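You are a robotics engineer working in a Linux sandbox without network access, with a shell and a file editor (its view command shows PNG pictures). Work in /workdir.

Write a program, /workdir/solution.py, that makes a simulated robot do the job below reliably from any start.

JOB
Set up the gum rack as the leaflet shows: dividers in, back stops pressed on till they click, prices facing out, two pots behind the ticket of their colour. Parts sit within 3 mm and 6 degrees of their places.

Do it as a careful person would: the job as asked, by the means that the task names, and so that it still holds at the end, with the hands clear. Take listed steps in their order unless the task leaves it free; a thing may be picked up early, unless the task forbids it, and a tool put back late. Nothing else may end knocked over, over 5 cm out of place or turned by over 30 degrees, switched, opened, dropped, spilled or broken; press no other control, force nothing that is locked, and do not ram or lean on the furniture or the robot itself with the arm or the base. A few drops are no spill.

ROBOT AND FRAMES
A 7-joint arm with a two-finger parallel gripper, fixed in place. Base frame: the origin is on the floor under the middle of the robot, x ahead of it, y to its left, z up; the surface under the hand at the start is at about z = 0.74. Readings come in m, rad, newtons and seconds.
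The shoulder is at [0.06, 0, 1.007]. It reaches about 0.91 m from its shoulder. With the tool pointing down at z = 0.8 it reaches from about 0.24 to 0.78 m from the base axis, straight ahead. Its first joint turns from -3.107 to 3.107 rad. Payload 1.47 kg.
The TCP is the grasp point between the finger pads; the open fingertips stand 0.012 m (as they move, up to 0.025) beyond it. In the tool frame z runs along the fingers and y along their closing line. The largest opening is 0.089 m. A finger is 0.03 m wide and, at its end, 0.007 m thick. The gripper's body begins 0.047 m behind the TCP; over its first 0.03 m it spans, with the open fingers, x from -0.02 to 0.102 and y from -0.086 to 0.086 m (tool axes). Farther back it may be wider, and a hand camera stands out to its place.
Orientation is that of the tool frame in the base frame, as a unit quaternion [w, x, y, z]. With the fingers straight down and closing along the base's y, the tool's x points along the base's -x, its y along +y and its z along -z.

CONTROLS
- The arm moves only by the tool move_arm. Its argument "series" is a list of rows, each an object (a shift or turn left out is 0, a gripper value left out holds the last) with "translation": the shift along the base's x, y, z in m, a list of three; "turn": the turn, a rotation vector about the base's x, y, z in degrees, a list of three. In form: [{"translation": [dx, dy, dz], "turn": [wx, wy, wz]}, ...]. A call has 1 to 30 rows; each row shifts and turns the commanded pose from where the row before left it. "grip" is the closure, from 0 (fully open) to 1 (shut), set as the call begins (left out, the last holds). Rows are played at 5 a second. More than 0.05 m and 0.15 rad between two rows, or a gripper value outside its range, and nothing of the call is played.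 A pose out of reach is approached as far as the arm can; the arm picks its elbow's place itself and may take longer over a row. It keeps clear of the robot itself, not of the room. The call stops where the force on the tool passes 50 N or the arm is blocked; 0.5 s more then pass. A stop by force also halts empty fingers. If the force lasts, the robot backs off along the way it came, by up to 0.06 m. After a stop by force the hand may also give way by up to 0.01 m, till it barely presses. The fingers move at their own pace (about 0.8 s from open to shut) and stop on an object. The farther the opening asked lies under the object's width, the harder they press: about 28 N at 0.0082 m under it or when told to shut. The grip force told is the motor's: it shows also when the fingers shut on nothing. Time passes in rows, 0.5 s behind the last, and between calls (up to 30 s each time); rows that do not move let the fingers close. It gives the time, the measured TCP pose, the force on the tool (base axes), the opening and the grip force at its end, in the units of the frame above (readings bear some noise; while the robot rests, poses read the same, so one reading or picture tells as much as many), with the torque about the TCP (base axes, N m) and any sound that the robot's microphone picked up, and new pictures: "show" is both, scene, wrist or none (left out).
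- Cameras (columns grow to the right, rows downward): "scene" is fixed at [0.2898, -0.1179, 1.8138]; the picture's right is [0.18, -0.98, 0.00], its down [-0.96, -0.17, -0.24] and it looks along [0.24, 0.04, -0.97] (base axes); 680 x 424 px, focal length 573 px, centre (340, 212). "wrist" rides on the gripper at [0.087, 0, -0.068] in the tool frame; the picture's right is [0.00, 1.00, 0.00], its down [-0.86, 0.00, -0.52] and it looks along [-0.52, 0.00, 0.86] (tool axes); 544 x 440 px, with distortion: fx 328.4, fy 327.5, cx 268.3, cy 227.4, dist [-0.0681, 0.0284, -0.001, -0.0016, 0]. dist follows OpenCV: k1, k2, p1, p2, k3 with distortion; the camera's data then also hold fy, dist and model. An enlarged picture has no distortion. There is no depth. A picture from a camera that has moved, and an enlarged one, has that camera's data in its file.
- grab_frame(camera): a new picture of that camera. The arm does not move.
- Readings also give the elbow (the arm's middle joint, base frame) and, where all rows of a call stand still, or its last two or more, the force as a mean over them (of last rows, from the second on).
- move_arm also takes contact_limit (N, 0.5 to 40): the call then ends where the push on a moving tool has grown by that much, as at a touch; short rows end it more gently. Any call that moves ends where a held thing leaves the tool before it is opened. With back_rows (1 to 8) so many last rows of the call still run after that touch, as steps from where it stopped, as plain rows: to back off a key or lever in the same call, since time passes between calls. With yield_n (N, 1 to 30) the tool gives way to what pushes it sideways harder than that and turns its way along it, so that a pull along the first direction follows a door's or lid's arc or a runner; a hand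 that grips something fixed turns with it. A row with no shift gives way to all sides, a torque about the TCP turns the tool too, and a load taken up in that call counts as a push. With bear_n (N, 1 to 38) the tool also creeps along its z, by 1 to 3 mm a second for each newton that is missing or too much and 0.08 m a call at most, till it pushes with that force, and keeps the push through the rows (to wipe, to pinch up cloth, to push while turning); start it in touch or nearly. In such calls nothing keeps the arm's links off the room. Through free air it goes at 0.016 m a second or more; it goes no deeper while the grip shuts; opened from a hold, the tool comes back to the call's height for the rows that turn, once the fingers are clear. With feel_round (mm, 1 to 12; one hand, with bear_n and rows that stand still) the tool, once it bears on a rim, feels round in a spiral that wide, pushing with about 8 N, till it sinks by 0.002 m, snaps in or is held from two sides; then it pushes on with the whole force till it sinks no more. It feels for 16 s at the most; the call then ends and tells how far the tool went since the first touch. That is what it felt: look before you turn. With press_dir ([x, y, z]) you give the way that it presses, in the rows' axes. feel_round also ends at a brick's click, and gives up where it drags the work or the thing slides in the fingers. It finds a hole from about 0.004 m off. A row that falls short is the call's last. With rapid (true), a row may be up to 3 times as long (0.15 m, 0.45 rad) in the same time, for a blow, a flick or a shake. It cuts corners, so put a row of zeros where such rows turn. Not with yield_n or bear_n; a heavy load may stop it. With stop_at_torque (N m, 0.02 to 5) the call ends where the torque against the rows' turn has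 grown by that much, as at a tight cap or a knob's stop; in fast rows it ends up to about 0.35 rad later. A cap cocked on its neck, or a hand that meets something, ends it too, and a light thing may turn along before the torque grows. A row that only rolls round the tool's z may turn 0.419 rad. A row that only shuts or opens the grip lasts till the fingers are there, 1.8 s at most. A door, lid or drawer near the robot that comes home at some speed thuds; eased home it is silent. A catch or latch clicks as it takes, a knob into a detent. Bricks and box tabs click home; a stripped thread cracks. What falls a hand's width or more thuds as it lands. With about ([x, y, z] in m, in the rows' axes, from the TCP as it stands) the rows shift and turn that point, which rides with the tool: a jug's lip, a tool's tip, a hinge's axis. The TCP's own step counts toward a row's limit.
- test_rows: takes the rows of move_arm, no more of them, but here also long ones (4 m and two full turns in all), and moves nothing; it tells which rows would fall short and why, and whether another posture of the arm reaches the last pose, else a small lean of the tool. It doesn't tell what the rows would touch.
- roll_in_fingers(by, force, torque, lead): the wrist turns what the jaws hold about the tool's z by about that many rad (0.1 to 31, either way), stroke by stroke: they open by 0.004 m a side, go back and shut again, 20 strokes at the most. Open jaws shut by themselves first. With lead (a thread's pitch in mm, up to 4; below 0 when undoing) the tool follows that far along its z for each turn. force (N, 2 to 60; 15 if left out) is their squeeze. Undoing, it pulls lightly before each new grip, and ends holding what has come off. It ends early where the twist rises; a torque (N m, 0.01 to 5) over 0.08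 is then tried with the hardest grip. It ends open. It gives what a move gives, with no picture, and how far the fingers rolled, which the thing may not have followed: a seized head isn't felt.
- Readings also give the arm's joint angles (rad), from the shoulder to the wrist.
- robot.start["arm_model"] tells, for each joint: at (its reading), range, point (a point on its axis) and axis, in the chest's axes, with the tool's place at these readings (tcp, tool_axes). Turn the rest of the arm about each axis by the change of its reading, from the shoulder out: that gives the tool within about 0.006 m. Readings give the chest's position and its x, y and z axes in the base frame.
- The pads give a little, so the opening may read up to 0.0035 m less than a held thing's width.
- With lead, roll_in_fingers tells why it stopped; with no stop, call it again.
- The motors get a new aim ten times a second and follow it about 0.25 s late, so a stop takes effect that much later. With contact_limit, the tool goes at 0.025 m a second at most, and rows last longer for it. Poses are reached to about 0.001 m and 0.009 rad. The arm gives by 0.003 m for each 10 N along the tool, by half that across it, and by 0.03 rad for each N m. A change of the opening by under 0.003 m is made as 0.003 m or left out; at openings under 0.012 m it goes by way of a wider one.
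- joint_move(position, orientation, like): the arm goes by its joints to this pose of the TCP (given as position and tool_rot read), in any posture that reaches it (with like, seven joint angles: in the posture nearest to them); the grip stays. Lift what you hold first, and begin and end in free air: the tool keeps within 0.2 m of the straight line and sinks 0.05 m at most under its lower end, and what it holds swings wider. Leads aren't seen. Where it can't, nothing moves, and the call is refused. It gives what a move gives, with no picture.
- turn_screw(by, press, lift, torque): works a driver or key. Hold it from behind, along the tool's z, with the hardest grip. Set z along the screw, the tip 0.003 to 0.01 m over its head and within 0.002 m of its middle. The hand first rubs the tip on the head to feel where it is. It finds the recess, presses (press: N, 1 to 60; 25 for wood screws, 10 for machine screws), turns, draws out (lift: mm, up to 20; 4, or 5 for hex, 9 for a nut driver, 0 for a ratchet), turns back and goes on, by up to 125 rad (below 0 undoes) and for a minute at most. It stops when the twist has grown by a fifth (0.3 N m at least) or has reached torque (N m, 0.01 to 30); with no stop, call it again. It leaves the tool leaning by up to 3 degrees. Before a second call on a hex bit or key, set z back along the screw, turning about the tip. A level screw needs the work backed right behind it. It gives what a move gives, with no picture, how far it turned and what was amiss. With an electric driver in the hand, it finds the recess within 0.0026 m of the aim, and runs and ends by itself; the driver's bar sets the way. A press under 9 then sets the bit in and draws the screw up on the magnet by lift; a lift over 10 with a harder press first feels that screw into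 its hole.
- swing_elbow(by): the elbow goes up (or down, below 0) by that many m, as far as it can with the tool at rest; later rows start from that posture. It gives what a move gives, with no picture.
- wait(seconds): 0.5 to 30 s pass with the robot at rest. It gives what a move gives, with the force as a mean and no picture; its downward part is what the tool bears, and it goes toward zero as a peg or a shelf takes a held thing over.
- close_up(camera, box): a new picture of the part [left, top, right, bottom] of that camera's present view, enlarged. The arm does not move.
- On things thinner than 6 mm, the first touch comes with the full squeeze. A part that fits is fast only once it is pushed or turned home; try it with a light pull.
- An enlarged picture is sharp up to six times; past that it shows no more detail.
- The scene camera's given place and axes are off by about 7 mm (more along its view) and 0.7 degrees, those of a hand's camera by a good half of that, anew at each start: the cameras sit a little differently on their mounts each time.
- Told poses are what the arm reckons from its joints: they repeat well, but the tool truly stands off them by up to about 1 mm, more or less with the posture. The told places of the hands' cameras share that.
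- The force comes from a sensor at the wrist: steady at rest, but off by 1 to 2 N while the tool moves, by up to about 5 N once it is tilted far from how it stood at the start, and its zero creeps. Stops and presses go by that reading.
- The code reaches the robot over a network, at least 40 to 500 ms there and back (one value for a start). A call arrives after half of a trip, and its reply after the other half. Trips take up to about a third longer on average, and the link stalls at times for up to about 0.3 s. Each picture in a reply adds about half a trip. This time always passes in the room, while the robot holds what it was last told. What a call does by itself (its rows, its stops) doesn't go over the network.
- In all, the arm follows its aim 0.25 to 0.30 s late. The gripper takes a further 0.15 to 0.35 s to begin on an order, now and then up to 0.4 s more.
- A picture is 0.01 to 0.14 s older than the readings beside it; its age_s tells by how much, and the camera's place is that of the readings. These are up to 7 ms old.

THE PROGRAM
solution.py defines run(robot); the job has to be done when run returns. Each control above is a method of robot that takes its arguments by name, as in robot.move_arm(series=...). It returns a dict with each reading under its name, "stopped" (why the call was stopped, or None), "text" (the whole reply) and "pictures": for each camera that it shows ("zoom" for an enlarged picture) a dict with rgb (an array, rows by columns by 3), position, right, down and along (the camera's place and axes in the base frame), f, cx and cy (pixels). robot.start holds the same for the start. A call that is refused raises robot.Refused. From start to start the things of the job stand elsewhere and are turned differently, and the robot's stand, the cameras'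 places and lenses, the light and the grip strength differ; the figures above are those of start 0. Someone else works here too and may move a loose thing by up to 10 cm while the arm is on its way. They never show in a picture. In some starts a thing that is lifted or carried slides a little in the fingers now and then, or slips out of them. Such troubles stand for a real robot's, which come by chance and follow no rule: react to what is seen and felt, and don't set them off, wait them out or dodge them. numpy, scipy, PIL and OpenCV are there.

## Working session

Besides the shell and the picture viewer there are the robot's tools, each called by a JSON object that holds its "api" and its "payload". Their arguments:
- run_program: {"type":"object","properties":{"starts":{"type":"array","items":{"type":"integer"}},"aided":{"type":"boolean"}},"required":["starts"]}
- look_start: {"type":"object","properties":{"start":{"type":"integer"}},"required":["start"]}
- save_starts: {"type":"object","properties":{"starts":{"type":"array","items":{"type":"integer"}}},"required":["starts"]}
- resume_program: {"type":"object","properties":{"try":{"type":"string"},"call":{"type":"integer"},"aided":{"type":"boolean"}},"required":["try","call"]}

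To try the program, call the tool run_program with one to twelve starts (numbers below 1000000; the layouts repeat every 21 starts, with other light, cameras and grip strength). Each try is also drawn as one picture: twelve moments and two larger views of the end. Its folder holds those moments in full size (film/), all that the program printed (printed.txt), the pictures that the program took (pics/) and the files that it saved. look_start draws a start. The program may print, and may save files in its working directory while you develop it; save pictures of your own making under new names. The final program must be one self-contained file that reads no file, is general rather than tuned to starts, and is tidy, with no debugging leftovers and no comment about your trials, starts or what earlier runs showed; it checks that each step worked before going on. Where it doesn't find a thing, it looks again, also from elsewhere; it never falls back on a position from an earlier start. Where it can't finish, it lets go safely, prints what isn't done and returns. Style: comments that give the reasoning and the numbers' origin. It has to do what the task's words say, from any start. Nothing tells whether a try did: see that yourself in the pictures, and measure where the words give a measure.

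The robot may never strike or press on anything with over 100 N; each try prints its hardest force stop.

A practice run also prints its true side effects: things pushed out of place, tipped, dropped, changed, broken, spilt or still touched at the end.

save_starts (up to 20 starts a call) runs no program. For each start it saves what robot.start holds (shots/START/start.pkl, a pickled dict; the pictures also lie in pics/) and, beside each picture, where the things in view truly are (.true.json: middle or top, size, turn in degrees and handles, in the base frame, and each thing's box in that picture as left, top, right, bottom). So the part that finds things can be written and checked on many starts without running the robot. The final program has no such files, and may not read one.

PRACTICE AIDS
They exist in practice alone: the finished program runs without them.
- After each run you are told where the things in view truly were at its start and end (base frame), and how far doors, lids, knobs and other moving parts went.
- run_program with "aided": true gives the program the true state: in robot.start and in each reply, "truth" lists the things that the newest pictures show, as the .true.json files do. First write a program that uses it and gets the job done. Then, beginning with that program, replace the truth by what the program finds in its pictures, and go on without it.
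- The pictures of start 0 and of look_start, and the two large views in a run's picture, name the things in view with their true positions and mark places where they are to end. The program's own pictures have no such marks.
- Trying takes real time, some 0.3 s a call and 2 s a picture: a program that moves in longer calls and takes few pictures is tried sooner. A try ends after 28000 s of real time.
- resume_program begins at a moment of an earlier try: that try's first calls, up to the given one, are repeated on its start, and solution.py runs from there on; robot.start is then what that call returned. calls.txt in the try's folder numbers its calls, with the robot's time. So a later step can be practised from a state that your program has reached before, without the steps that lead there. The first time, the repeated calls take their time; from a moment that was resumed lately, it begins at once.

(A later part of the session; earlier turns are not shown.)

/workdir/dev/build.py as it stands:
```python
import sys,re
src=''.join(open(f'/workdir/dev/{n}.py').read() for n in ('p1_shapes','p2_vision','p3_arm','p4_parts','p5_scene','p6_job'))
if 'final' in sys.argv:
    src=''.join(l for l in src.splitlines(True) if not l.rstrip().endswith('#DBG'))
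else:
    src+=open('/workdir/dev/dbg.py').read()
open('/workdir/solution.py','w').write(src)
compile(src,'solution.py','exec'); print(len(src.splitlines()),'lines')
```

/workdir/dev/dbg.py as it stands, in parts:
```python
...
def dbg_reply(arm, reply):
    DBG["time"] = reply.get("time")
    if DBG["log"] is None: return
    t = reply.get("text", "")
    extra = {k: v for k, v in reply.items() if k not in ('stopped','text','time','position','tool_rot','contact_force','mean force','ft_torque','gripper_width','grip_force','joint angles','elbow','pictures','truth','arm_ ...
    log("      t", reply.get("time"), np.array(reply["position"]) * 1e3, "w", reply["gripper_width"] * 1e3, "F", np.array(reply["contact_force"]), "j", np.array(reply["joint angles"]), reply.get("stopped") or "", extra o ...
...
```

```bash
cd /workdir && python3 - <<'E'
import cv2,numpy as np
def crop(f): 
    im=cv2.imread(f); im=(255*(im/255)**0.7).astype(np.uint8); return cv2.resize(im[230:440,110:430],None,fx=1.7,fy=1.7,interpolation=cv2.INTER_CUBIC)
a=np.hstack([crop(f'runs/020_start89/shot00{i}.jpg') for i in (2,3,4)])
b=np.hstack([crop(f'runs/020_start89/shot00{i}.jpg') for i in (6,7,8)])
c=np.hstack([crop(f'runs/017_start63/shot00{i}.jpg') for i in (3,4,5)])
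cv2.imwrite('dev/m.png',np.vstack([a,b,c]))
E
sed -n 561,574p runs/017_start63/log.txt | cut -c1-110
sed -i "s/'truth','arm_model'/'truth','stops so far','arm_model'/" dev/dbg.py
```

```text
put divider stand <641.3 61.9 745.0|-57.0 0.9 -1.7> lean 33.00
      t 276.00 [641.60 68.10 876.90] w 44.10 F [0.00 -0.30 -0.60] j [-0.18 0.50 0.13 1.71 0.61 1.04 -0.38]  
      t 280.20 [641.60 68.40 796.50] w 44.10 F [-0.10 -0.20 -0.40] j [-0.18 0.64 0.14 1.73 0.65 0.90 -0.47]  
      t 282.60 [641.50 68.30 785.90] w 44.10 F [-0.10 0.30 -0.60] j [-0.18 0.66 0.14 1.73 0.65 0.89 -0.48]  
      t 283.80 [641.50 68.30 780.10] w 44.10 F [-0.20 0.20 -0.80] j [-0.18 0.67 0.14 1.73 0.65 0.88 -0.49]  
      t 285.90 [641.50 68.20 774.60] w 44.10 F [0.00 -0.30 0.70] j [-0.18 0.68 0.14 1.73 0.65 0.87 -0.50] stop
  down -1.66 stopped in row 7: the force on the tool changed by as much as was asked; the commanded pose now l
  SHOT rest 3 [('lane divider', [0.642, 0.08, 0.756], -92.0, 57)]
      t 287.20 [641.70 68.20 775.10] w 53.80 F [0.40 0.70 0.90] j [-0.18 0.68 0.14 1.73 0.65 0.87 -0.50]  
      t 288.20 [641.30 67.90 776.80] w 53.80 F [-0.40 0.10 -0.60] j [-0.18 0.68 0.14 1.73 0.65 0.87 -0.49]  
  SHOT dropped 4 [('lane divider', [0.641, 0.079, 0.753], -91.0, 55)]
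      t 291.90 [642.70 95.40 777.10] w 53.80 F [0.00 -0.30 -0.40] j [-0.14 0.68 0.16 1.74 0.66 0.84 -0.46]  
  SHOT stood 5 [('lane divider', [0.642, 0.092, 0.761], -92.0, 21)]
      t 292.80 [642.70 95.30 777.00] w 53.80 F [0.00 -0.30 -0.50] j [-0.14 0.68 0.16 1.74 0.66 0.84 -0.46]  
```

View /workdir/dev/m.png

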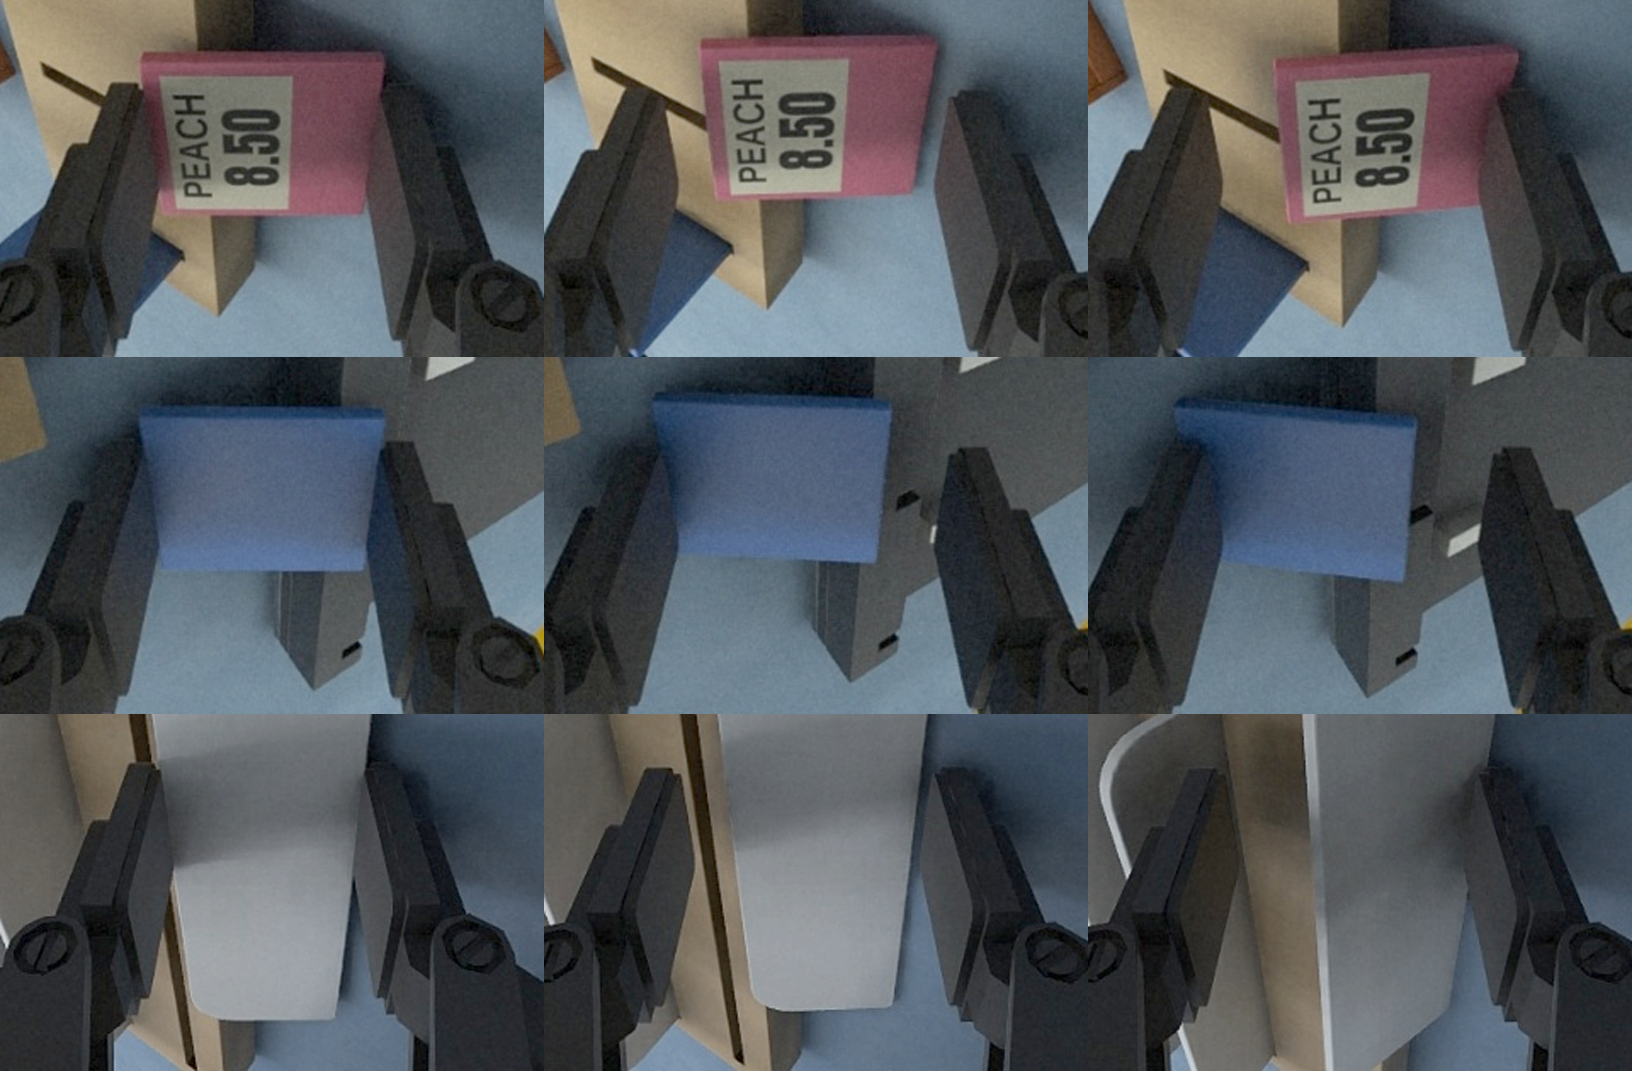

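```bash
cd /workdir && sed -n 607,618p runs/020_start89/log.txt | cut -c1-150; echo; sed -n 2562,2567p runs/020_start91/log.txt | cut -c1-130; echo; sed -n 459,465p runs/019_start85/log.txt | cut -c1-130;  sed -n 513,523p runs/019_start85/log.txt | cut -c1-130; sed -n 277,287p runs/019_start87/log.txt | cut -c1-130; echo;  sed -n 1483,1488p runs/017_start67/log.txt | cut -c1-130
```

```text
take peach ticket <549.6 217.5 742.1|-70.4 67.6 -67.6> grip <0.0 -21.2 24.0|-90.0 -0.0 -0.0> 48.00 0.00 lean 0.00
      t 297.40 [524.60 296.30 972.40] w 58.00 F [0.10 0.40 -0.20] j [0.60 0.27 -0.04 1.69 0.01 1.19 -0.01]  
      t 301.20 [574.10 218.20 869.00] w 58.00 F [0.10 0.40 0.10] j [0.72 0.42 -0.36 1.81 0.18 0.95 1.81]  
      t 304.60 [574.30 218.60 807.90] w 58.00 F [0.20 0.40 0.00] j [0.70 0.52 -0.33 1.85 0.23 0.81 1.78]  
   fit 217 [-1.91 0.32 0.32 0.06 -0.18 2.06] agree 0.78 [124]
  hover <549.2 219.5 741.8|-70.3 67.7 -67.7> [-1.96 0.33 -0.32 0.06 2.06 0.18] 0.78
    truth-est [1.38 -0.19 -0.22] -88.00 -87.80 90
      t 305.70 [573.60 220.60 808.00] w 58.00 F [0.00 0.50 -0.10] j [0.70 0.52 -0.33 1.85 0.23 0.81 1.79]  
      t 309.70 [574.20 220.30 765.30] w 58.00 F [-0.20 -0.60 3.60] j [0.69 0.60 -0.31 1.87 0.26 0.71 1.77]  
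      t 310.70 [575.00 220.20 765.00] w 58.30 F [0.40 -0.20 5.60] j [0.68 0.60 -0.30 1.86 0.26 0.71 1.76]  
  at grasp [-1.84 0.19 -2.03 0.07 5.66 1.25] [0.68 0.60 -0.30 1.86 0.26 0.71 1.76]
      t 312.10 [574.50 220.40 765.30] w 8.70 F [1.00 0.80 1.50] j [0.69 0.60 -0.30 1.87 0.26 0.71 1.77] stopped in row 1: the force on the tool passed

PUSH peach ticket <528.9 328.0 764.0|115.1 138.4 0.0> [6.67 -35.91 0.00]
      t 1744.50 [536.60 267.60 934.50] w 25.20 F [0.00 -0.70 0.80] j [0.52 0.28 -0.01 1.78 0.01 1.08 2.06]  
      t 1750.20 [529.00 327.30 869.40] w 25.20 F [0.10 -0.80 0.70] j [0.22 0.47 0.46 1.75 -0.25 0.97 -0.98]  
      t 1755.10 [529.80 328.00 780.00] w 25.20 F [-0.30 -0.50 0.90] j [0.25 0.62 0.40 1.80 -0.34 0.77 -0.93] stopped in row 20: th
      t 1756.30 [530.10 327.60 800.40] w 25.20 F [-0.10 -0.60 0.70] j [0.24 0.58 0.42 1.80 -0.32 0.81 -0.94]  
TROUBLE the hand met something on its way down

take mint pot <598.6 -242.6 765.0|9.0 -89.7 9.0> grip <7.4 0.0 40.8|169.1 -0.0 -61.6> 50.50 0.00 lean 50.00
      t 188.20 [516.70 -205.30 1099.00] w 65.00 F [0.60 0.00 0.70] j [-0.25 -0.35 -0.15 2.25 -0.10 0.65 0.07]  
      t 190.50 [525.20 -257.40 873.00] w 65.00 F [0.90 0.10 0.40] j [1.26 -0.55 -1.80 2.35 1.10 0.15 -2.00]  
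      t 192.30 [525.60 -256.50 873.40] w 65.00 F [1.20 0.10 0.30] j [2.04 -0.18 -2.67 2.31 1.52 0.54 -2.20]  {'out of reach, appro
      t 194.60 [525.00 -257.70 845.40] w 65.00 F [1.20 0.70 0.90] j [1.95 -0.28 -2.57 2.29 1.58 0.49 -2.32] stopped in row 8: the 
      t 195.70 [509.70 -261.20 858.40] w 65.00 F [1.20 0.30 0.40] j [1.91 -0.21 -2.57 2.33 1.52 0.54 -2.25]  
TROUBLE the hand met something on its way down
take mint pot <598.4 -242.8 765.0|122.8 17.9 -123.9> grip <-11.1 0.0 35.0|142.8 0.0 109.6> 50.50 0.00 lean 15.79
      t 242.10 [515.90 -205.60 1100.60] w 65.00 F [0.90 0.00 0.70] j [-0.25 -0.35 -0.16 2.25 -0.10 0.65 0.07]  
      t 248.10 [553.40 -252.60 873.20] w 65.00 F [0.30 0.30 0.00] j [-0.43 0.27 -0.09 2.04 0.33 0.65 2.18]  
      t 251.10 [552.10 -252.80 818.80] w 65.00 F [0.20 0.30 0.30] j [-0.48 0.37 -0.03 2.08 0.37 0.52 2.13]  
   fit 220 [0.02 0.45 1.35 0.06 0.37 0.24] agree 0.86 [223]
  hover <598.3 -242.4 763.7|122.8 17.9 -123.9> [1.39 -0.32 0.01 0.27 -0.35 0.06] 0.86
    truth-est [-1.33 0.23 1.02] -74.00 101.80 91
      t 252.60 [552.60 -251.40 818.20] w 65.00 F [0.40 0.30 0.30] j [-0.48 0.37 -0.03 2.09 0.37 0.51 2.13]  
      t 255.20 [564.40 -249.90 783.30] w 65.00 F [-0.40 0.90 2.40] j [-0.47 0.47 -0.01 2.05 0.40 0.45 2.11] stopped in row 10: the
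      t 256.30 [559.70 -251.10 802.50] w 65.00 F [0.50 0.50 0.00] j [-0.47 0.42 -0.03 2.06 0.39 0.49 2.12]  
TROUBLE the hand met something on its way down
take mint pot <466.2 -97.7 764.4|122.6 9.6 -122.6> grip <-8.8 0.0 39.4|163.1 0.0 76.1> 50.50 0.00 lean 40.00
      t 105.20 [545.20 -118.20 1098.20] w 64.90 F [-0.20 1.00 -1.30] j [-0.23 -0.35 -0.01 2.26 0.00 0.64 -0.00]  
      t 111.80 [397.00 -109.40 875.20] w 64.90 F [-0.50 1.10 -1.30] j [-0.33 -0.46 0.01 2.92 1.44 0.30 1.34]  
      t 115.40 [398.70 -108.00 808.10] w 64.90 F [-0.60 0.80 -1.70] j [-0.34 -0.15 0.00 2.82 2.03 0.35 0.69]  
   fit 112 [-0.47 -0.55 0.98 0.01 -0.78 15.08] agree 0.69 [185]
  hover <466.8 -98.6 763.5|123.1 8.7 -123.0> [0.96 1.03 -0.45 15.08 0.78 0.01] 0.69
    truth-est [-1.56 0.69 0.09] -82.00 7.50 91
      t 116.70 [399.70 -108.40 806.40] w 64.90 F [-0.50 1.20 -1.70] j [-0.35 -0.14 0.00 2.82 2.06 0.36 0.67]  
      t 119.40 [426.10 -104.10 774.90] w 64.90 F [-0.60 0.80 -1.30] j [-0.34 0.06 0.02 2.70 2.29 0.38 0.45] stopped in row 10: the
      t 120.40 [412.80 -106.10 789.20] w 64.90 F [-0.60 1.00 -1.30] j [-0.34 -0.03 0.02 2.75 2.21 0.36 0.54]  
TROUBLE the hand met something on its way down

PUSH divider <639.2 42.4 764.3|132.5 -121.9 -0.0> [-2.57 30.72 0.00]
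      t 1218.20 [625.10 66.80 940.40] w 25.20 F [0.30 0.30 0.70] j [0.26 0.35 -0.17 1.66 0.07 1.13 2.01]  
      t 1219.80 [638.90 42.90 869.30] w 25.20 F [0.40 0.00 0.30] j [0.17 0.47 -0.12 1.70 0.06 0.98 1.53]  
      t 1224.50 [639.20 43.00 783.70] w 25.20 F [0.00 0.00 1.00] j [0.13 0.60 -0.07 1.77 0.06 0.77 1.53] stopped in row 20: the fo
      t 1225.60 [638.90 43.00 803.70] w 25.20 F [0.20 0.30 0.50] j [0.14 0.56 -0.07 1.76 0.05 0.81 1.53]  
TROUBLE the hand met something on its way down
```

```bash
cd /workdir/dev && wc -l p*.py dbg.py build.py && cat dbg.py | head -60
```

```text
   291 p1_shapes.py
   407 p2_vision.py
   280 p3_arm.py
   248 p4_parts.py
   331 p5_scene.py
   668 p6_job.py
   105 dbg.py
     8 build.py
  2338 total


DROPS = {"divider": (0, 0.8), "ticket": (0, 0.8), "stop": (0, 0.6), "pot": (0, 0.4)}
DROPSEED = 0
DROPMAX = 4
ONLY = {"ticket": 3}
DROPTILT = 0
DBG = {"n": 0, "save": False, "log": None, "tag": ""}
def log(*a):
    def f(v):
        if isinstance(v, np.ndarray) and v.shape == (4, 4):
            u = untwist(v); return "<" + " ".join(f"{x*1e3:.1f}" for x in u[:3]) + "|" + " ".join(f"{x/DEG:.1f}" for x in u[3:]) + ">"
        if isinstance(v, np.ndarray): return "[" + " ".join(f"{x:.2f}" for x in v.ravel()) + "]"
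        if isinstance(v, (float, np.floating)): return f"{v:.2f}"
        return str(v)
    s = " ".join(f(v) for v in a)
    if DBG["log"] is None: print(s)
    else: DBG["log"].write(s + "\n"); DBG["log"].flush()
def dbg_fit(sights, x, agreement):
    DBG["n"] += 1
    if DBG["log"] is not None or DBG["save"]:
        log("   fit", DBG["n"], x[:6] * 1e3, "agree", agreement, [len(s.points) for s in sights])
    if DBG["save"]:
        ims = []
        for s in sights:
            im = (255 * (s.view.rgb[:, :, ::-1] / 255) ** 0.7).astype(np.uint8); im = cv2.copyMakeBorder(im, 0, 600, 0, 0, 0)[:446].copy()
            ok = s.clear & (np.abs(s.misses(x)) < max(1.0, 0.3 * MM * s.scale))
            for u, o in zip(s.view.pixels(apply(s.place(x), s.points)), ok):
                cv2.circle(im, tuple(np.round(u).astype(int).tolist()), 1, (0, 255, 0) if o else (0, 0, 255), -1)
            ims.append(im)
        cv2.imwrite(f"{DBG['tag']}fit{DBG['n']:03d}.jpg", np.hstack(ims), [1, 80])
def dbg_start(robot):
    DBG["log"] = open("log.txt", "w"); DBG["save"] = True; DBG["truth"] = []; DBG["deck"] = None
def dbg_reply(arm, reply):
    DBG["time"] = reply.get("time")
    if DBG["log"] is None: return
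    t = reply.get("text", "")
    extra = {k: v for k, v in reply.items() if k not in ('stopped','text','time','position','tool_rot','contact_force','mean force','ft_torque','gripper_width','grip_force','joint angles','elbow','pictures','truth','stops so far','arm_model','chest position','chest axes') and 'joints allow' not in k}
    log("      t", reply.get("time"), np.array(reply["position"]) * 1e3, "w", reply["gripper_width"] * 1e3, "F", np.array(reply["contact_force"]), "j", np.array(reply["joint angles"]), reply.get("stopped") or "", extra or "")
def dbg_truth(reply):
    if reply.get("truth") is not None: DBG["truth"] = [t for t in reply["truth"] if isinstance(t, dict)]
def dbg_near(kind, frame):
    h = max(p.corners[:, 2].max() + p.radius for p in kind.shape if p.corners is not None)
    c = apply(frame, (0, 0, h / 2)); key = kind.name.split()[-1]
    ts = [t for t in DBG.get("truth", []) if key in t["name"]]
    if not ts: return None
    t = min(ts, key=lambda t: norm(np.array(t["centre"]) - c))
    return (np.array(t["centre"]) - c) @ frame[:3, :3] * 1e3, t["yaw"], round(yaw_of(frame) / DEG, 1), t.get("tilt")
def dbg_cmp(kind, frame):
    r = dbg_near(kind, frame)
    if r: log("    truth-est", *r)
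def dbg_seat(kind, seat):
    d = [t for t in DBG.get("truth", []) if t["name"] == "lane deck"]
    if d:
        r = dbg_near(kind, flat(*d[0]["centre"][:2], 0.74, d[0]["yaw"] * DEG) @ seat)
        if r: log("    truth-seat", *r)
def dbg_dump(kind, views, anchor, arm, scene, grip):
    if not DBG.get("dump", True): return
    import pickle
    DBG["k"] = DBG.get("k", 0) + 1
```

```bash
cd /workdir/dev && sed -n 1,420p p6_job.py
```

```text
# ---------------------------------------------------------------- planning a move

MOST_LEAN = 76 * DEG            # beyond this the wrist comes down on the table
PUSHING = Grip(np.eye(4), np.zeros(3), 0.023, 0.025, True)
DRAGGING = Grip(np.eye(4), np.zeros(3), 0.0, 0.0, True)


@dataclass(eq=False)
class Pick:
    """A grip on a part that stands or lies at a pose."""
    part: np.ndarray
    grip: Grip
    cost: float = 0.0


@functools.cache
def hand_shape(opening):
    return finger_shape(opening) + HAND_BODY


def lean_cost(tool):
    """Upright is best; leaning, the camera had better be on the high side."""
    lean = lean_of(tool)
    return lean + lean ** 2 + 0.2 * (tool[2, 0] < -0.02)


class Planner:
    """Chooses how to grip a part, and where to take it with that grip. `misses` are the tool's
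    poses in earlier attempts that came to nothing."""

    def __init__(self, scene, kind, part, goal, misses=()):
        self.scene, self.arm, self.kind, self.part = scene, scene.arm, kind, part
        self.goal, self.misses, self.bare = goal, misses, []
        self.clutter, self.itself = Clutter(scene.pieces()), Clutter(bodies(kind.shape))
        for name in ("pick_strain", "goal_strain", "onward_strain"):
            setattr(self, name, functools.cache(getattr(self, name)))

    def strain(self, tool, grip, load=None):
        """Like Arm.strain, for gripping or letting go here, with the way in and out."""
        arm, load = self.arm, moved(self.kind.shape, inv(grip.tool)) if load is None else load
        shut, wide = hand_shape(grip.width + 2 * MM), hand_shape(grip.opening)
        if heights(shut, tool)[0] < arm.level + (-1.5 if grip.by_tips else 1) * MM:
            return np.inf
        way = [backed(tool, HOVER * k / 3) for k in range(4)]
        way += [raised(backed(tool), k * 0.025) for k in (1, 2, 3)]
        room = np.inf
        for shape, place in [(shut, tool)] + [(wide, place) for place in way]:
            room = min(room, self.clutter.room(shape, place) + 1.5 * MM)    # it is drawn too large
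            if room < 0:
                return np.inf
        return (arm.strain(tool, load) + 0.3 * arm.strain(backed(tool), [])
                + 2 * shortfall(room, 5 * MM))

    def pick_strain(self, pick):
        grip, tool = pick.grip, gripping(pick.part, pick.grip)
        if (self.itself.room(hand_shape(grip.width + 2 * MM), grip.tool) < 0
                or self.itself.room(hand_shape(grip.opening), inv(pick.part) @ tool) < 0):
            return np.inf
        return self.strain(tool, grip) + 2 * self.tried(tool)

    def goal_strain(self, goal, grip):
        tool = self.scene.pose_of(goal) @ grip.tool
        if not goal.is_wall():
            return self.strain(tool, grip)
        if abs(grip.tool[2, 1]) < 0.9:      # one finger has to be at the part's foot
            return np.inf
        shift = PUSH_IN * self.scene.seat(goal)[:3, 1]
        grip = replace(grip, opening=grip.width + 10 * MM)
        return max(self.strain(tool, grip), self.strain(pose(shift) @ tool, grip, []))

    def tried(self, tool):
        return sum(apart(tool, miss) < 0.015 and norm(step_between(tool, miss)[3:]) < 20 * DEG
                   for miss in self.misses)

    def picks(self, part, grips):
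        """Those of the grips that come from above, with the jaws not too far from level."""
        found, tools = [], np.array([grip.tool for grip in grips])
        for twin in self.kind.twins:
            for grip, tool in zip(grips, part @ twin @ tools):
                slope = abs(tool[2, 1])
                if -tool[2, 2] > np.cos(MOST_LEAN) and slope < (np.sin(SLIGHT) if grip.roll else 0.75):
                    turn = wrap(heading_of(tool) - self.arm.azimuth(tool[:3, 3]))
                    cost = grip.cost + lean_cost(tool) * (1 + 3 * grip.by_tips) + 0.05 * abs(turn)
                    found.append(Pick(part @ twin, grip, cost))
        return found

    def straight_in(self, part):
        """(cost, pick): the easiest pick with which the part can go to its goal, or None."""
        def strain(pick):
            there = self.goal_strain(self.goal, pick.grip)
            return there if there == np.inf else there + self.pick_strain(pick)

        picks = self.picks(part, [grip for grip in self.kind.grips if grip.seats])
        return easiest([(pick.cost + lean_cost(pick.grip.tool), pick) for pick in picks], strain)

    def way_up(self, part):
        """(cost, (tool, shift)) for pushing the foot of a flat part that leans on something
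        towards that prop, until it is steep enough to be gripped by its faces."""
        along, _, up = part[:3, :3].T
        if not is_flat(self.kind) or abs(along[2]) > 0.1 or not 0.35 < up[2] < 0.95:
            return np.inf, None
        foot = flat(*part[:2, 3], heights(self.kind.shape, part)[0], np.arctan2(-up[0], up[1]))
        x, y, z = apply(inv(foot), self.clutter.points).T
        ahead = (np.abs(x) < 0.02) & (y > 0) & (y < 0.05) & (z > 3 * MM) & (z < 0.04)
        free = np.where(ahead, y - z / np.tan(STEEP * DEG) - 2 * MM, np.inf)
        if free.min() == np.inf or z[free.argmin()] < 0.018:    # over a low prop it would tip
            return np.inf, None
        facing = np.eye(4) if along @ foot[:3, 0] > 0 else HALF_TURN
        steep = foot @ flat(0, free.min()) @ tipped(x=STEEP - 90) @ facing
        # The fingers, 30 mm wide, start on the ground 8 mm short of the part.
        start = (0, -0.025, finger_reach(PUSHING.opening) + MM)
        shift = (free.min() + 8 * MM) * foot[:3, 1]
        cost, tool = easiest(
            [(0, foot @ hand(start, side * np.pi / 2)) for side in (-1, 1)],
            lambda tool: np.inf if self.tried(tool) else
            max(self.strain(tool, PUSHING, []), self.strain(pose(shift) @ tool, PUSHING, [])))
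        cost += 0 if tool is None else self.straight_in(steep)[0]
        return cost, (tool, shift) if cost < np.inf else None

    def rests(self):
        """(cost, goals) for each attitude in which the part may be set down and gripped anew.
        Upright is best; the last resort is to lay it on open ground as it lies."""
        kind = self.kind
        size = norm(corners_of(kind.shape) - middle_of(kind.shape), axis=1).max()
        self.bare = self.scene.bare_spots(self.part[:3, 3], size + 0.012)
        turns = [(0, np.eye(4)), (12, pose(axes=settled(kind.shape, self.part)[:3, :3]))]
        walls = []
        if is_flat(kind):
            # One that lies is leant on something. One that is the wrong way up is let fall on
            # its back, so that a ticket shows its label.
            walls = [(1, [goal for holder in (DIVIDERS, PRICES, THE_DECK)
                          for goal in leaning_places(holder, turn)])
                     for turn in (np.eye(4), HALF_TURN)]
            turns += [(6, tipped(x=-25) @ tipped(y=angle))
                      for angle in ((90, 180, 270) if is_ticket(kind) else [180])]
        else:
            # Let go from such a tilt, half of what topples them, they rock back on to their feet.
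            tilt = 10 if is_pot(kind) else 20
            turns += [(0.6, tipped(*turn)) for turn in ((tilt, 0), (-tilt, 0), (0, tilt), (0, -tilt))]
        return walls + [(cost, [Goal(None, spot @ tipped(z=yaw), resting(kind.shape, turn))
                                for spot in self.bare for yaw in range(0, 360, 30)])
                        for cost, turn in turns if self.bare]

    def best_goal(self, grip, goals):
        """(cost, goal): the best of these places to leave the part with this grip."""
        options = []
        for goal in goals:
            place = self.scene.pose_of(goal)
            out, top = place[:2, 3] - self.arm.shoulder[:2], place[:2, 2] * (not goal.is_wall())
            if apart(place, self.part) > 0.015 or np.abs(place - self.part)[:3, 2].max() > 0.3:
                # The next grip will come from the part's top, which had better face the robot.
                options.append((0.5 * apart(place, self.part) + 0.8 * (top @ unit(out) + norm(top)),
                                goal))

        def strain(goal):
            onward = self.onward_strain(goal)
            return onward if onward == np.inf else onward + self.goal_strain(goal, grip)

        return easiest(options, strain)

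    def onward_strain(self, goal):
        """The strain of getting hold of the part again there."""
        seat = self.scene.seat(goal)
        if not goal.is_wall():
            return min(2.0, max(self.arm.strain(seat @ hand((0, 0, 0.05), heading), [])
                                for heading in (0, np.pi)))
        if self.clutter.room(self.kind.shape, raised(seat @ goal.rest, 2 * MM)) < 1.5 * MM:
            return np.inf
        steep = flat(0, -7 * MM) @ tipped(x=STEEP - ASLANT) @ pose(axes=goal.rest[:3, :3])
        return self.straight_in(seat @ steep)[0]

    def by_way_of_rest(self, held=None):
        """(pick, goal) for setting the part down in a better way; `held` if it is in hand."""
        rests = self.rests()
        best_goal = functools.cache(lambda grip, rest: self.best_goal(grip, rests[rest][1]))
        options = [(pick.cost + cost + lean_cost(goals[0].rest @ pick.grip.tool), (pick, rest))
                   for pick in ([held] if held else self.picks(self.part, self.kind.grips))
                   for rest, (cost, goals) in enumerate(rests)
                   if lean_of(goals[0].rest @ pick.grip.tool) < MOST_LEAN]

        def strain(option):
            pick, rest = option
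            first = 0.0 if held else self.pick_strain(pick)
            return first if first == np.inf else first + best_goal(pick.grip, rest)[0]

        cost, option = easiest(options, strain)
        log("  by rest", cost, len(options), option and option[1])  #DBG
        return (option[0], best_goal(option[0].grip, option[1])[1]) if option else (None, None)

    def touching(self, tool):
        """The pose, lowered until the shut fingers meet the part."""
        while (self.itself.room(hand_shape(0.0), inv(self.part) @ tool) > MM
               and tool[2, 3] > self.arm.level):
            tool = raised(tool, -MM)
        return tool

    def way_out(self):
        """(tool, shift) for dragging a part that is hemmed in or too far off, or None."""
        arm, shape, part = self.arm, self.kind.shape, self.part
        middle, top = apply(part, middle_of(shape)), heights(shape, part)[1]
        own = [np.arctan2(axis[1], axis[0]) + turn
               for axis in part[:3, :3].T if abs(axis[2]) < 0.7 for turn in (0, np.pi)]
        ways = []
        for angle, length in itertools.product([*own, *ALL_ROUND], (0.02, 0.04, 0.08, 0.12)):
            shift = length * np.array([np.cos(angle), np.sin(angle), 0])
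            rooms = [min(self.clutter.room(shape, place, 0.03), arm.clearance(place, shape, hand=False))
                     for place in (pose(shift * t) @ part for t in np.linspace(0, 1, 13))]
            if min(rooms) > min(rooms[0], 3 * MM) - MM:
                onward = min((apart(pose(middle + shift), spot) for spot in self.bare), default=1)
                tight = shortfall(rooms[-1], 0.03) + np.mean([shortfall(room, 0.01) for room in rooms])
                ways.append((2 * tight + 6 * onward, shift))
        spots = [middle + x * MM * part[:3, 0] for x in ((0, -50, 50) if self.kind is A_DIVIDER else [0])]
        tools = []
        for spot, turn, lean in itertools.product(spots, np.arange(-90, 91, 15) * DEG, np.arange(0, 46, 15) * DEG):
            tool = self.touching(hand((*spot[:2], top), arm.azimuth(spot) + turn, lean)
                                 @ flat(0, 0, -finger_reach(0) - 0.02))
            # Pressed high up, a part that leans would tip over its prop.
            high = apply(tool, (0, 0, finger_reach(0)))[2] - spot[2]
            tools.append((lean + 0.1 * abs(turn) + 5 * norm(spot - middle) + 100 * high, tool))
        return easiest(
            [(one + other + self.tried(tool), (tool, shift)) for one, tool in tools for other, shift in ways],
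            lambda option: max(self.strain(pose(option[1] * t) @ option[0], DRAGGING, [])
                               for t in (0, 0.5, 1)))[1]


# ---------------------------------------------------------------- the job

class Job:
    """Takes the parts and puts them in, one by one."""

    def __init__(self, robot):
        self.arm = Arm(robot)
        self.scene = Scene(self.arm)
        self.kind = None            # of the part that is being worked on
        self.goal = None            # its place in the rack
        self.misses = []            # the tool's poses in attempts since it was last in hand
        self.traces = []            # goals at which it may be, the likeliest first
        self.last = None            # its last known pose, once it has been handled
        self.grip = None            # while it is held
        self.held = None            # its pose in the tool frame, as last measured ...
        self.anchor = None          # ... and as the pads hold it, by all that is known

    def hold(self, held):
        self.held, self.arm.load = held, moved(self.kind.shape, held)

    # ---- taking a part

    def approach(self, tool):
        if not self.arm.creep(tool):
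            self.arm.follow([backed(self.arm.tool, 0.02)])
            raise Trouble("the hand met something on its way down")

    def take(self, pick):
        arm, kind, grip = self.arm, self.kind, pick.grip
        log("take", kind.name, pick.part, "grip", grip.tool, grip.width * 1e3, grip.roll / DEG, "lean", lean_of(pick.part @ grip.tool) / DEG)  #DBG
        arm.grip(grip.opening)
        hover = backed(gripping(pick.part, grip))
        arm.travel(hover)
        self.misses.append(gripping(pick.part, grip))
        self.approach(hover)
        foot = (*apply(pick.part, grip.pinch)[:2], heights(kind.shape, pick.part)[0])
        rocks = is_flat(kind) and abs(pick.part[2, 1]) < 0.2
        spread = (2 * MM, 2 * MM, 0.4 * MM, 0.03 if rocks else 0.002, 0.002, 0.05)
        part, agreement = measure([arm.look()], kind.shape, pick.part, spread, 4 * MM,
                                  self.scene.pieces(), about=hand(foot, heading_of(hover)))
        log("  hover", part, untwist(inv(pick.part) @ part) * 1e3, agreement)  #DBG
        dbg_cmp(kind, part)  #DBG
        if agreement < 0.55:
            raise Trouble(f"the {kind.name} is not where it was")
        goal = gripping(part, grip)
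        arm.follow([backed(goal)])
        if not grip.by_tips:
            self.approach(goal)
        elif not arm.creep(goal, 3 * MM):       # the ground may be felt a little early
            goal = raised(goal, np.clip(arm.tool[2, 3] + MM - goal[2, 3], 0, 3 * MM))
        if np.abs(step_between(arm.tool, goal) / GRID).max() > 0.7:
            arm.creep(goal)
        log("  at grasp", step_between(arm.tool, goal) * 1e3, arm.joints)  #DBG
        if np.abs(step_between(arm.tool, goal) / GRID).max() > 3:
            raise Trouble(f"the hand does not get to the {kind.name}")
        self.traces, self.last = [Goal(None, flat(*foot), pose(-np.array(foot)) @ part)], part
        arm.grip(0)
        log("  gripped", arm.opening * 1e3)  #DBG
        if not -4 * MM < arm.opening - grip.width < 2.5 * MM or arm.opening < 2 * MM:
            self.let_go(grip.opening)
            raise Trouble(f"the fingers did not close on the {kind.name}")
        # The pads centre the part and turn it flat; along them it stays as it stood.
        pads = pose(apply(inv(grip.tool), grip.pinch))
        off = untwist(inv(pads) @ inv(arm.tool) @ part @ grip.tool @ pads)
        self.grip, arm.load_width = grip, grip.width
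        self.anchor = pads @ twist(off * (1, 0, 1, 0, 1, 0)) @ inv(pads) @ inv(grip.tool)
        self.hold(self.anchor)
        self.lift()
        arm.headroom, self.misses = HEADROOM, []

    def lift(self):
        """Draws the part out gently, lest the deck or a stand come up with it. A touch is
        also reported where a push ends, so only a pull counts."""
        arm = self.arm
        goal = arm.within_reach(raised(arm.tool, 0.02), 2 * MM)
        for _ in range(4):
            free = arm.creep(goal)
            log("  lifted", arm.opening * 1e3, arm.stopped, arm.force)  #DBG
            if free:
                return
            if arm.force[2] < -TOUCH:
                break
        self.let_go()
        raise Trouble(f"the {self.kind.name} is stuck")

    def let_go(self, opening=None):
        arm = self.arm
        self.grip, arm.load = None, []
        arm.grip(arm.opening + WIDER * MM if opening is None else opening)
        arm.follow([backed(arm.tool)], 0.012)
        arm.follow([arm.aloft(arm.tool)])
        arm.grip(FULL_OPENING)

    # ---- putting it in

    def foot(self, goal):
        """The frame at the held part's foot, which is to meet the goal's seat."""
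        return self.arm.tool @ self.held @ inv(goal.rest)

    def height(self, goal):
        return self.foot(goal)[2, 3] - self.scene.seat(goal)[2, 3]

    def over(self, goal, height):
        """The tool's pose with the part this high over its goal."""
        return raised(self.scene.pose_of(goal), height) @ inv(self.held)

    def held_pose(self, views):
        """(pose, agreement) of the part in the fingers. The pads hold it centred and flat, but
        it can slide and tip between them. One camera hardly tells depth, so the depth that
        is known is kept until the picture speaks against it."""
        kind, tool, covers = self.kind, self.arm.tool, self.scene.pieces()
        start = tool @ self.anchor
        about = pose(apply(start, self.grip.pinch), hand((0, 0, 0), heading_of(tool))[:3, :3])

        def fitted(guess, spread=(MM, 0.3 * MM, 0.4 * MM, 0.002, 0.006, 0.005), slack=2 * MM):
            return measure(views, kind.shape, guess, spread, slack, covers, about,
                           swell=0.15 * MM * is_flat(kind))

        part, agreement = fitted(start)
        shift = untwist(inv(about) @ part @ inv(start) @ about)
        log("  held", shift * 1e3, agreement)  #DBG
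        in_place = (np.abs(shift[::2]) < (1.5 * MM, 1.5 * MM, 0.025)).all()
        if in_place and agreement > 0.85:
            return part, agreement
        # Things slide down rather than sideways, and slide or tip a little rather than far.
        best = agreement + 0.06 if in_place else 0.0
        changes = [(slide, 0) for slide in (0, 4, 8, 12, 16)]
        changes += [(4, side * tip) for tip in range(6, 91, 6) for side in (-1, 1)]
        for slide, tip in changes:
            if tip and best > 0.75:
                break
            guess = about @ flat(0, 0, slide * MM) @ tipped(y=tip) @ inv(about) @ start
            slid, _ = fitted(guess, (MM, FIXED, 5 * MM, FIXED, 0.04, FIXED), (4 if tip else 3) * MM)
            other, its_agreement = fitted(slid)
            if its_agreement > max(best, 0.7 if tip else 0.55):
                best, self.anchor = its_agreement + 0.02, inv(tool) @ slid
                part, agreement = other, its_agreement
                log("  SLID", untwist(inv(about) @ part @ inv(start) @ about) * 1e3, agreement)  #DBG
        return part, agreement

    def see_held(self, goal):
        """Measures the part in the fingers. Returns the views, or None if it is not made out."""
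        arm = self.arm
        if self.grip.by_tips:       # held like that, it cannot slide without falling
            return None
        aim = apply(self.foot(goal), (0, 0, 0.02)) + 0.025 * arm.tool[:3, 0]
        views = [arm.look(), arm.look(3, aim)]
        for view in views:
            view.in_hand = finger_shape(arm.opening)
        dbg_dump(self.kind, views, self.anchor, arm, self.scene, self.grip)  #DBG
        part, agreement = self.held_pose(views)
        dbg_cmp(self.kind, part)  #DBG
        if agreement < 0.55:
            arm.play([STILL])       # the opening tells whether it is still there
            return None
        self.hold(inv(arm.tool) @ part)
        for view in views:
            view.in_hand += arm.load
        return views

    def carry(self, goal):
        """Carries the part high over its goal, following the holder if that has been moved."""
        for _ in range(4):
            planned = self.over(goal, 0)
            self.arm.travel(planned)
            views = self.see_held(goal)
            if norm(step_between(planned, self.over(goal, 0))[3:]) > 12 * DEG:
                raise Trouble(f"the {self.kind.name} has tipped in the fingers")
            if goal.fit is None:
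                return
            if views is None:
                raise Trouble(f"the {self.kind.name} cannot be made out in the fingers")
            if not self.scene.see(goal.holder, views[:1]):
                log("DECK MOVED?")  #DBG
                self.scene.visit(goal.holder)
            elif apart(planned, self.over(goal, 0)) < 8 * MM:
                return
        raise Trouble(f"the {goal.holder.name} cannot be made out under the hand")

    def line_up(self, goal, seat):
        """Steps the arm on its grid until the part's marks are over their places. Tilting
        by one step moves the part's foot by about half a millimetre, which fills the gaps."""
        arm, play = self.arm, np.array(goal.fit.play) * MM
        marks = np.array(goal.fit.marks) * MM
        marks = np.vstack([marks, marks + (0, 0, 12 * MM)])
        near = np.insert(list(itertools.product((-1, 0, 1), repeat=5)), 2, 0, axis=1)
        for _ in range(8):
            exact = step_between(arm.tool, seat @ goal.rest @ inv(self.held)) * (1, 1, 0, 1, 1, 1)
            steps = np.vstack([STILL, (np.round(exact / GRID) + near) * GRID])
            points = apply(self.foot(goal), marks)
            after = points + steps[:, None, :3] + np.cross(steps[:, None, 3:], points - arm.tool[:3, 3])
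            miss = np.abs(apply(inv(seat), after) - marks)[..., :2] / play
            costs = miss.max(axis=(1, 2)) + 5 * norm(steps[:, 3:] - exact[3:], axis=1)
```

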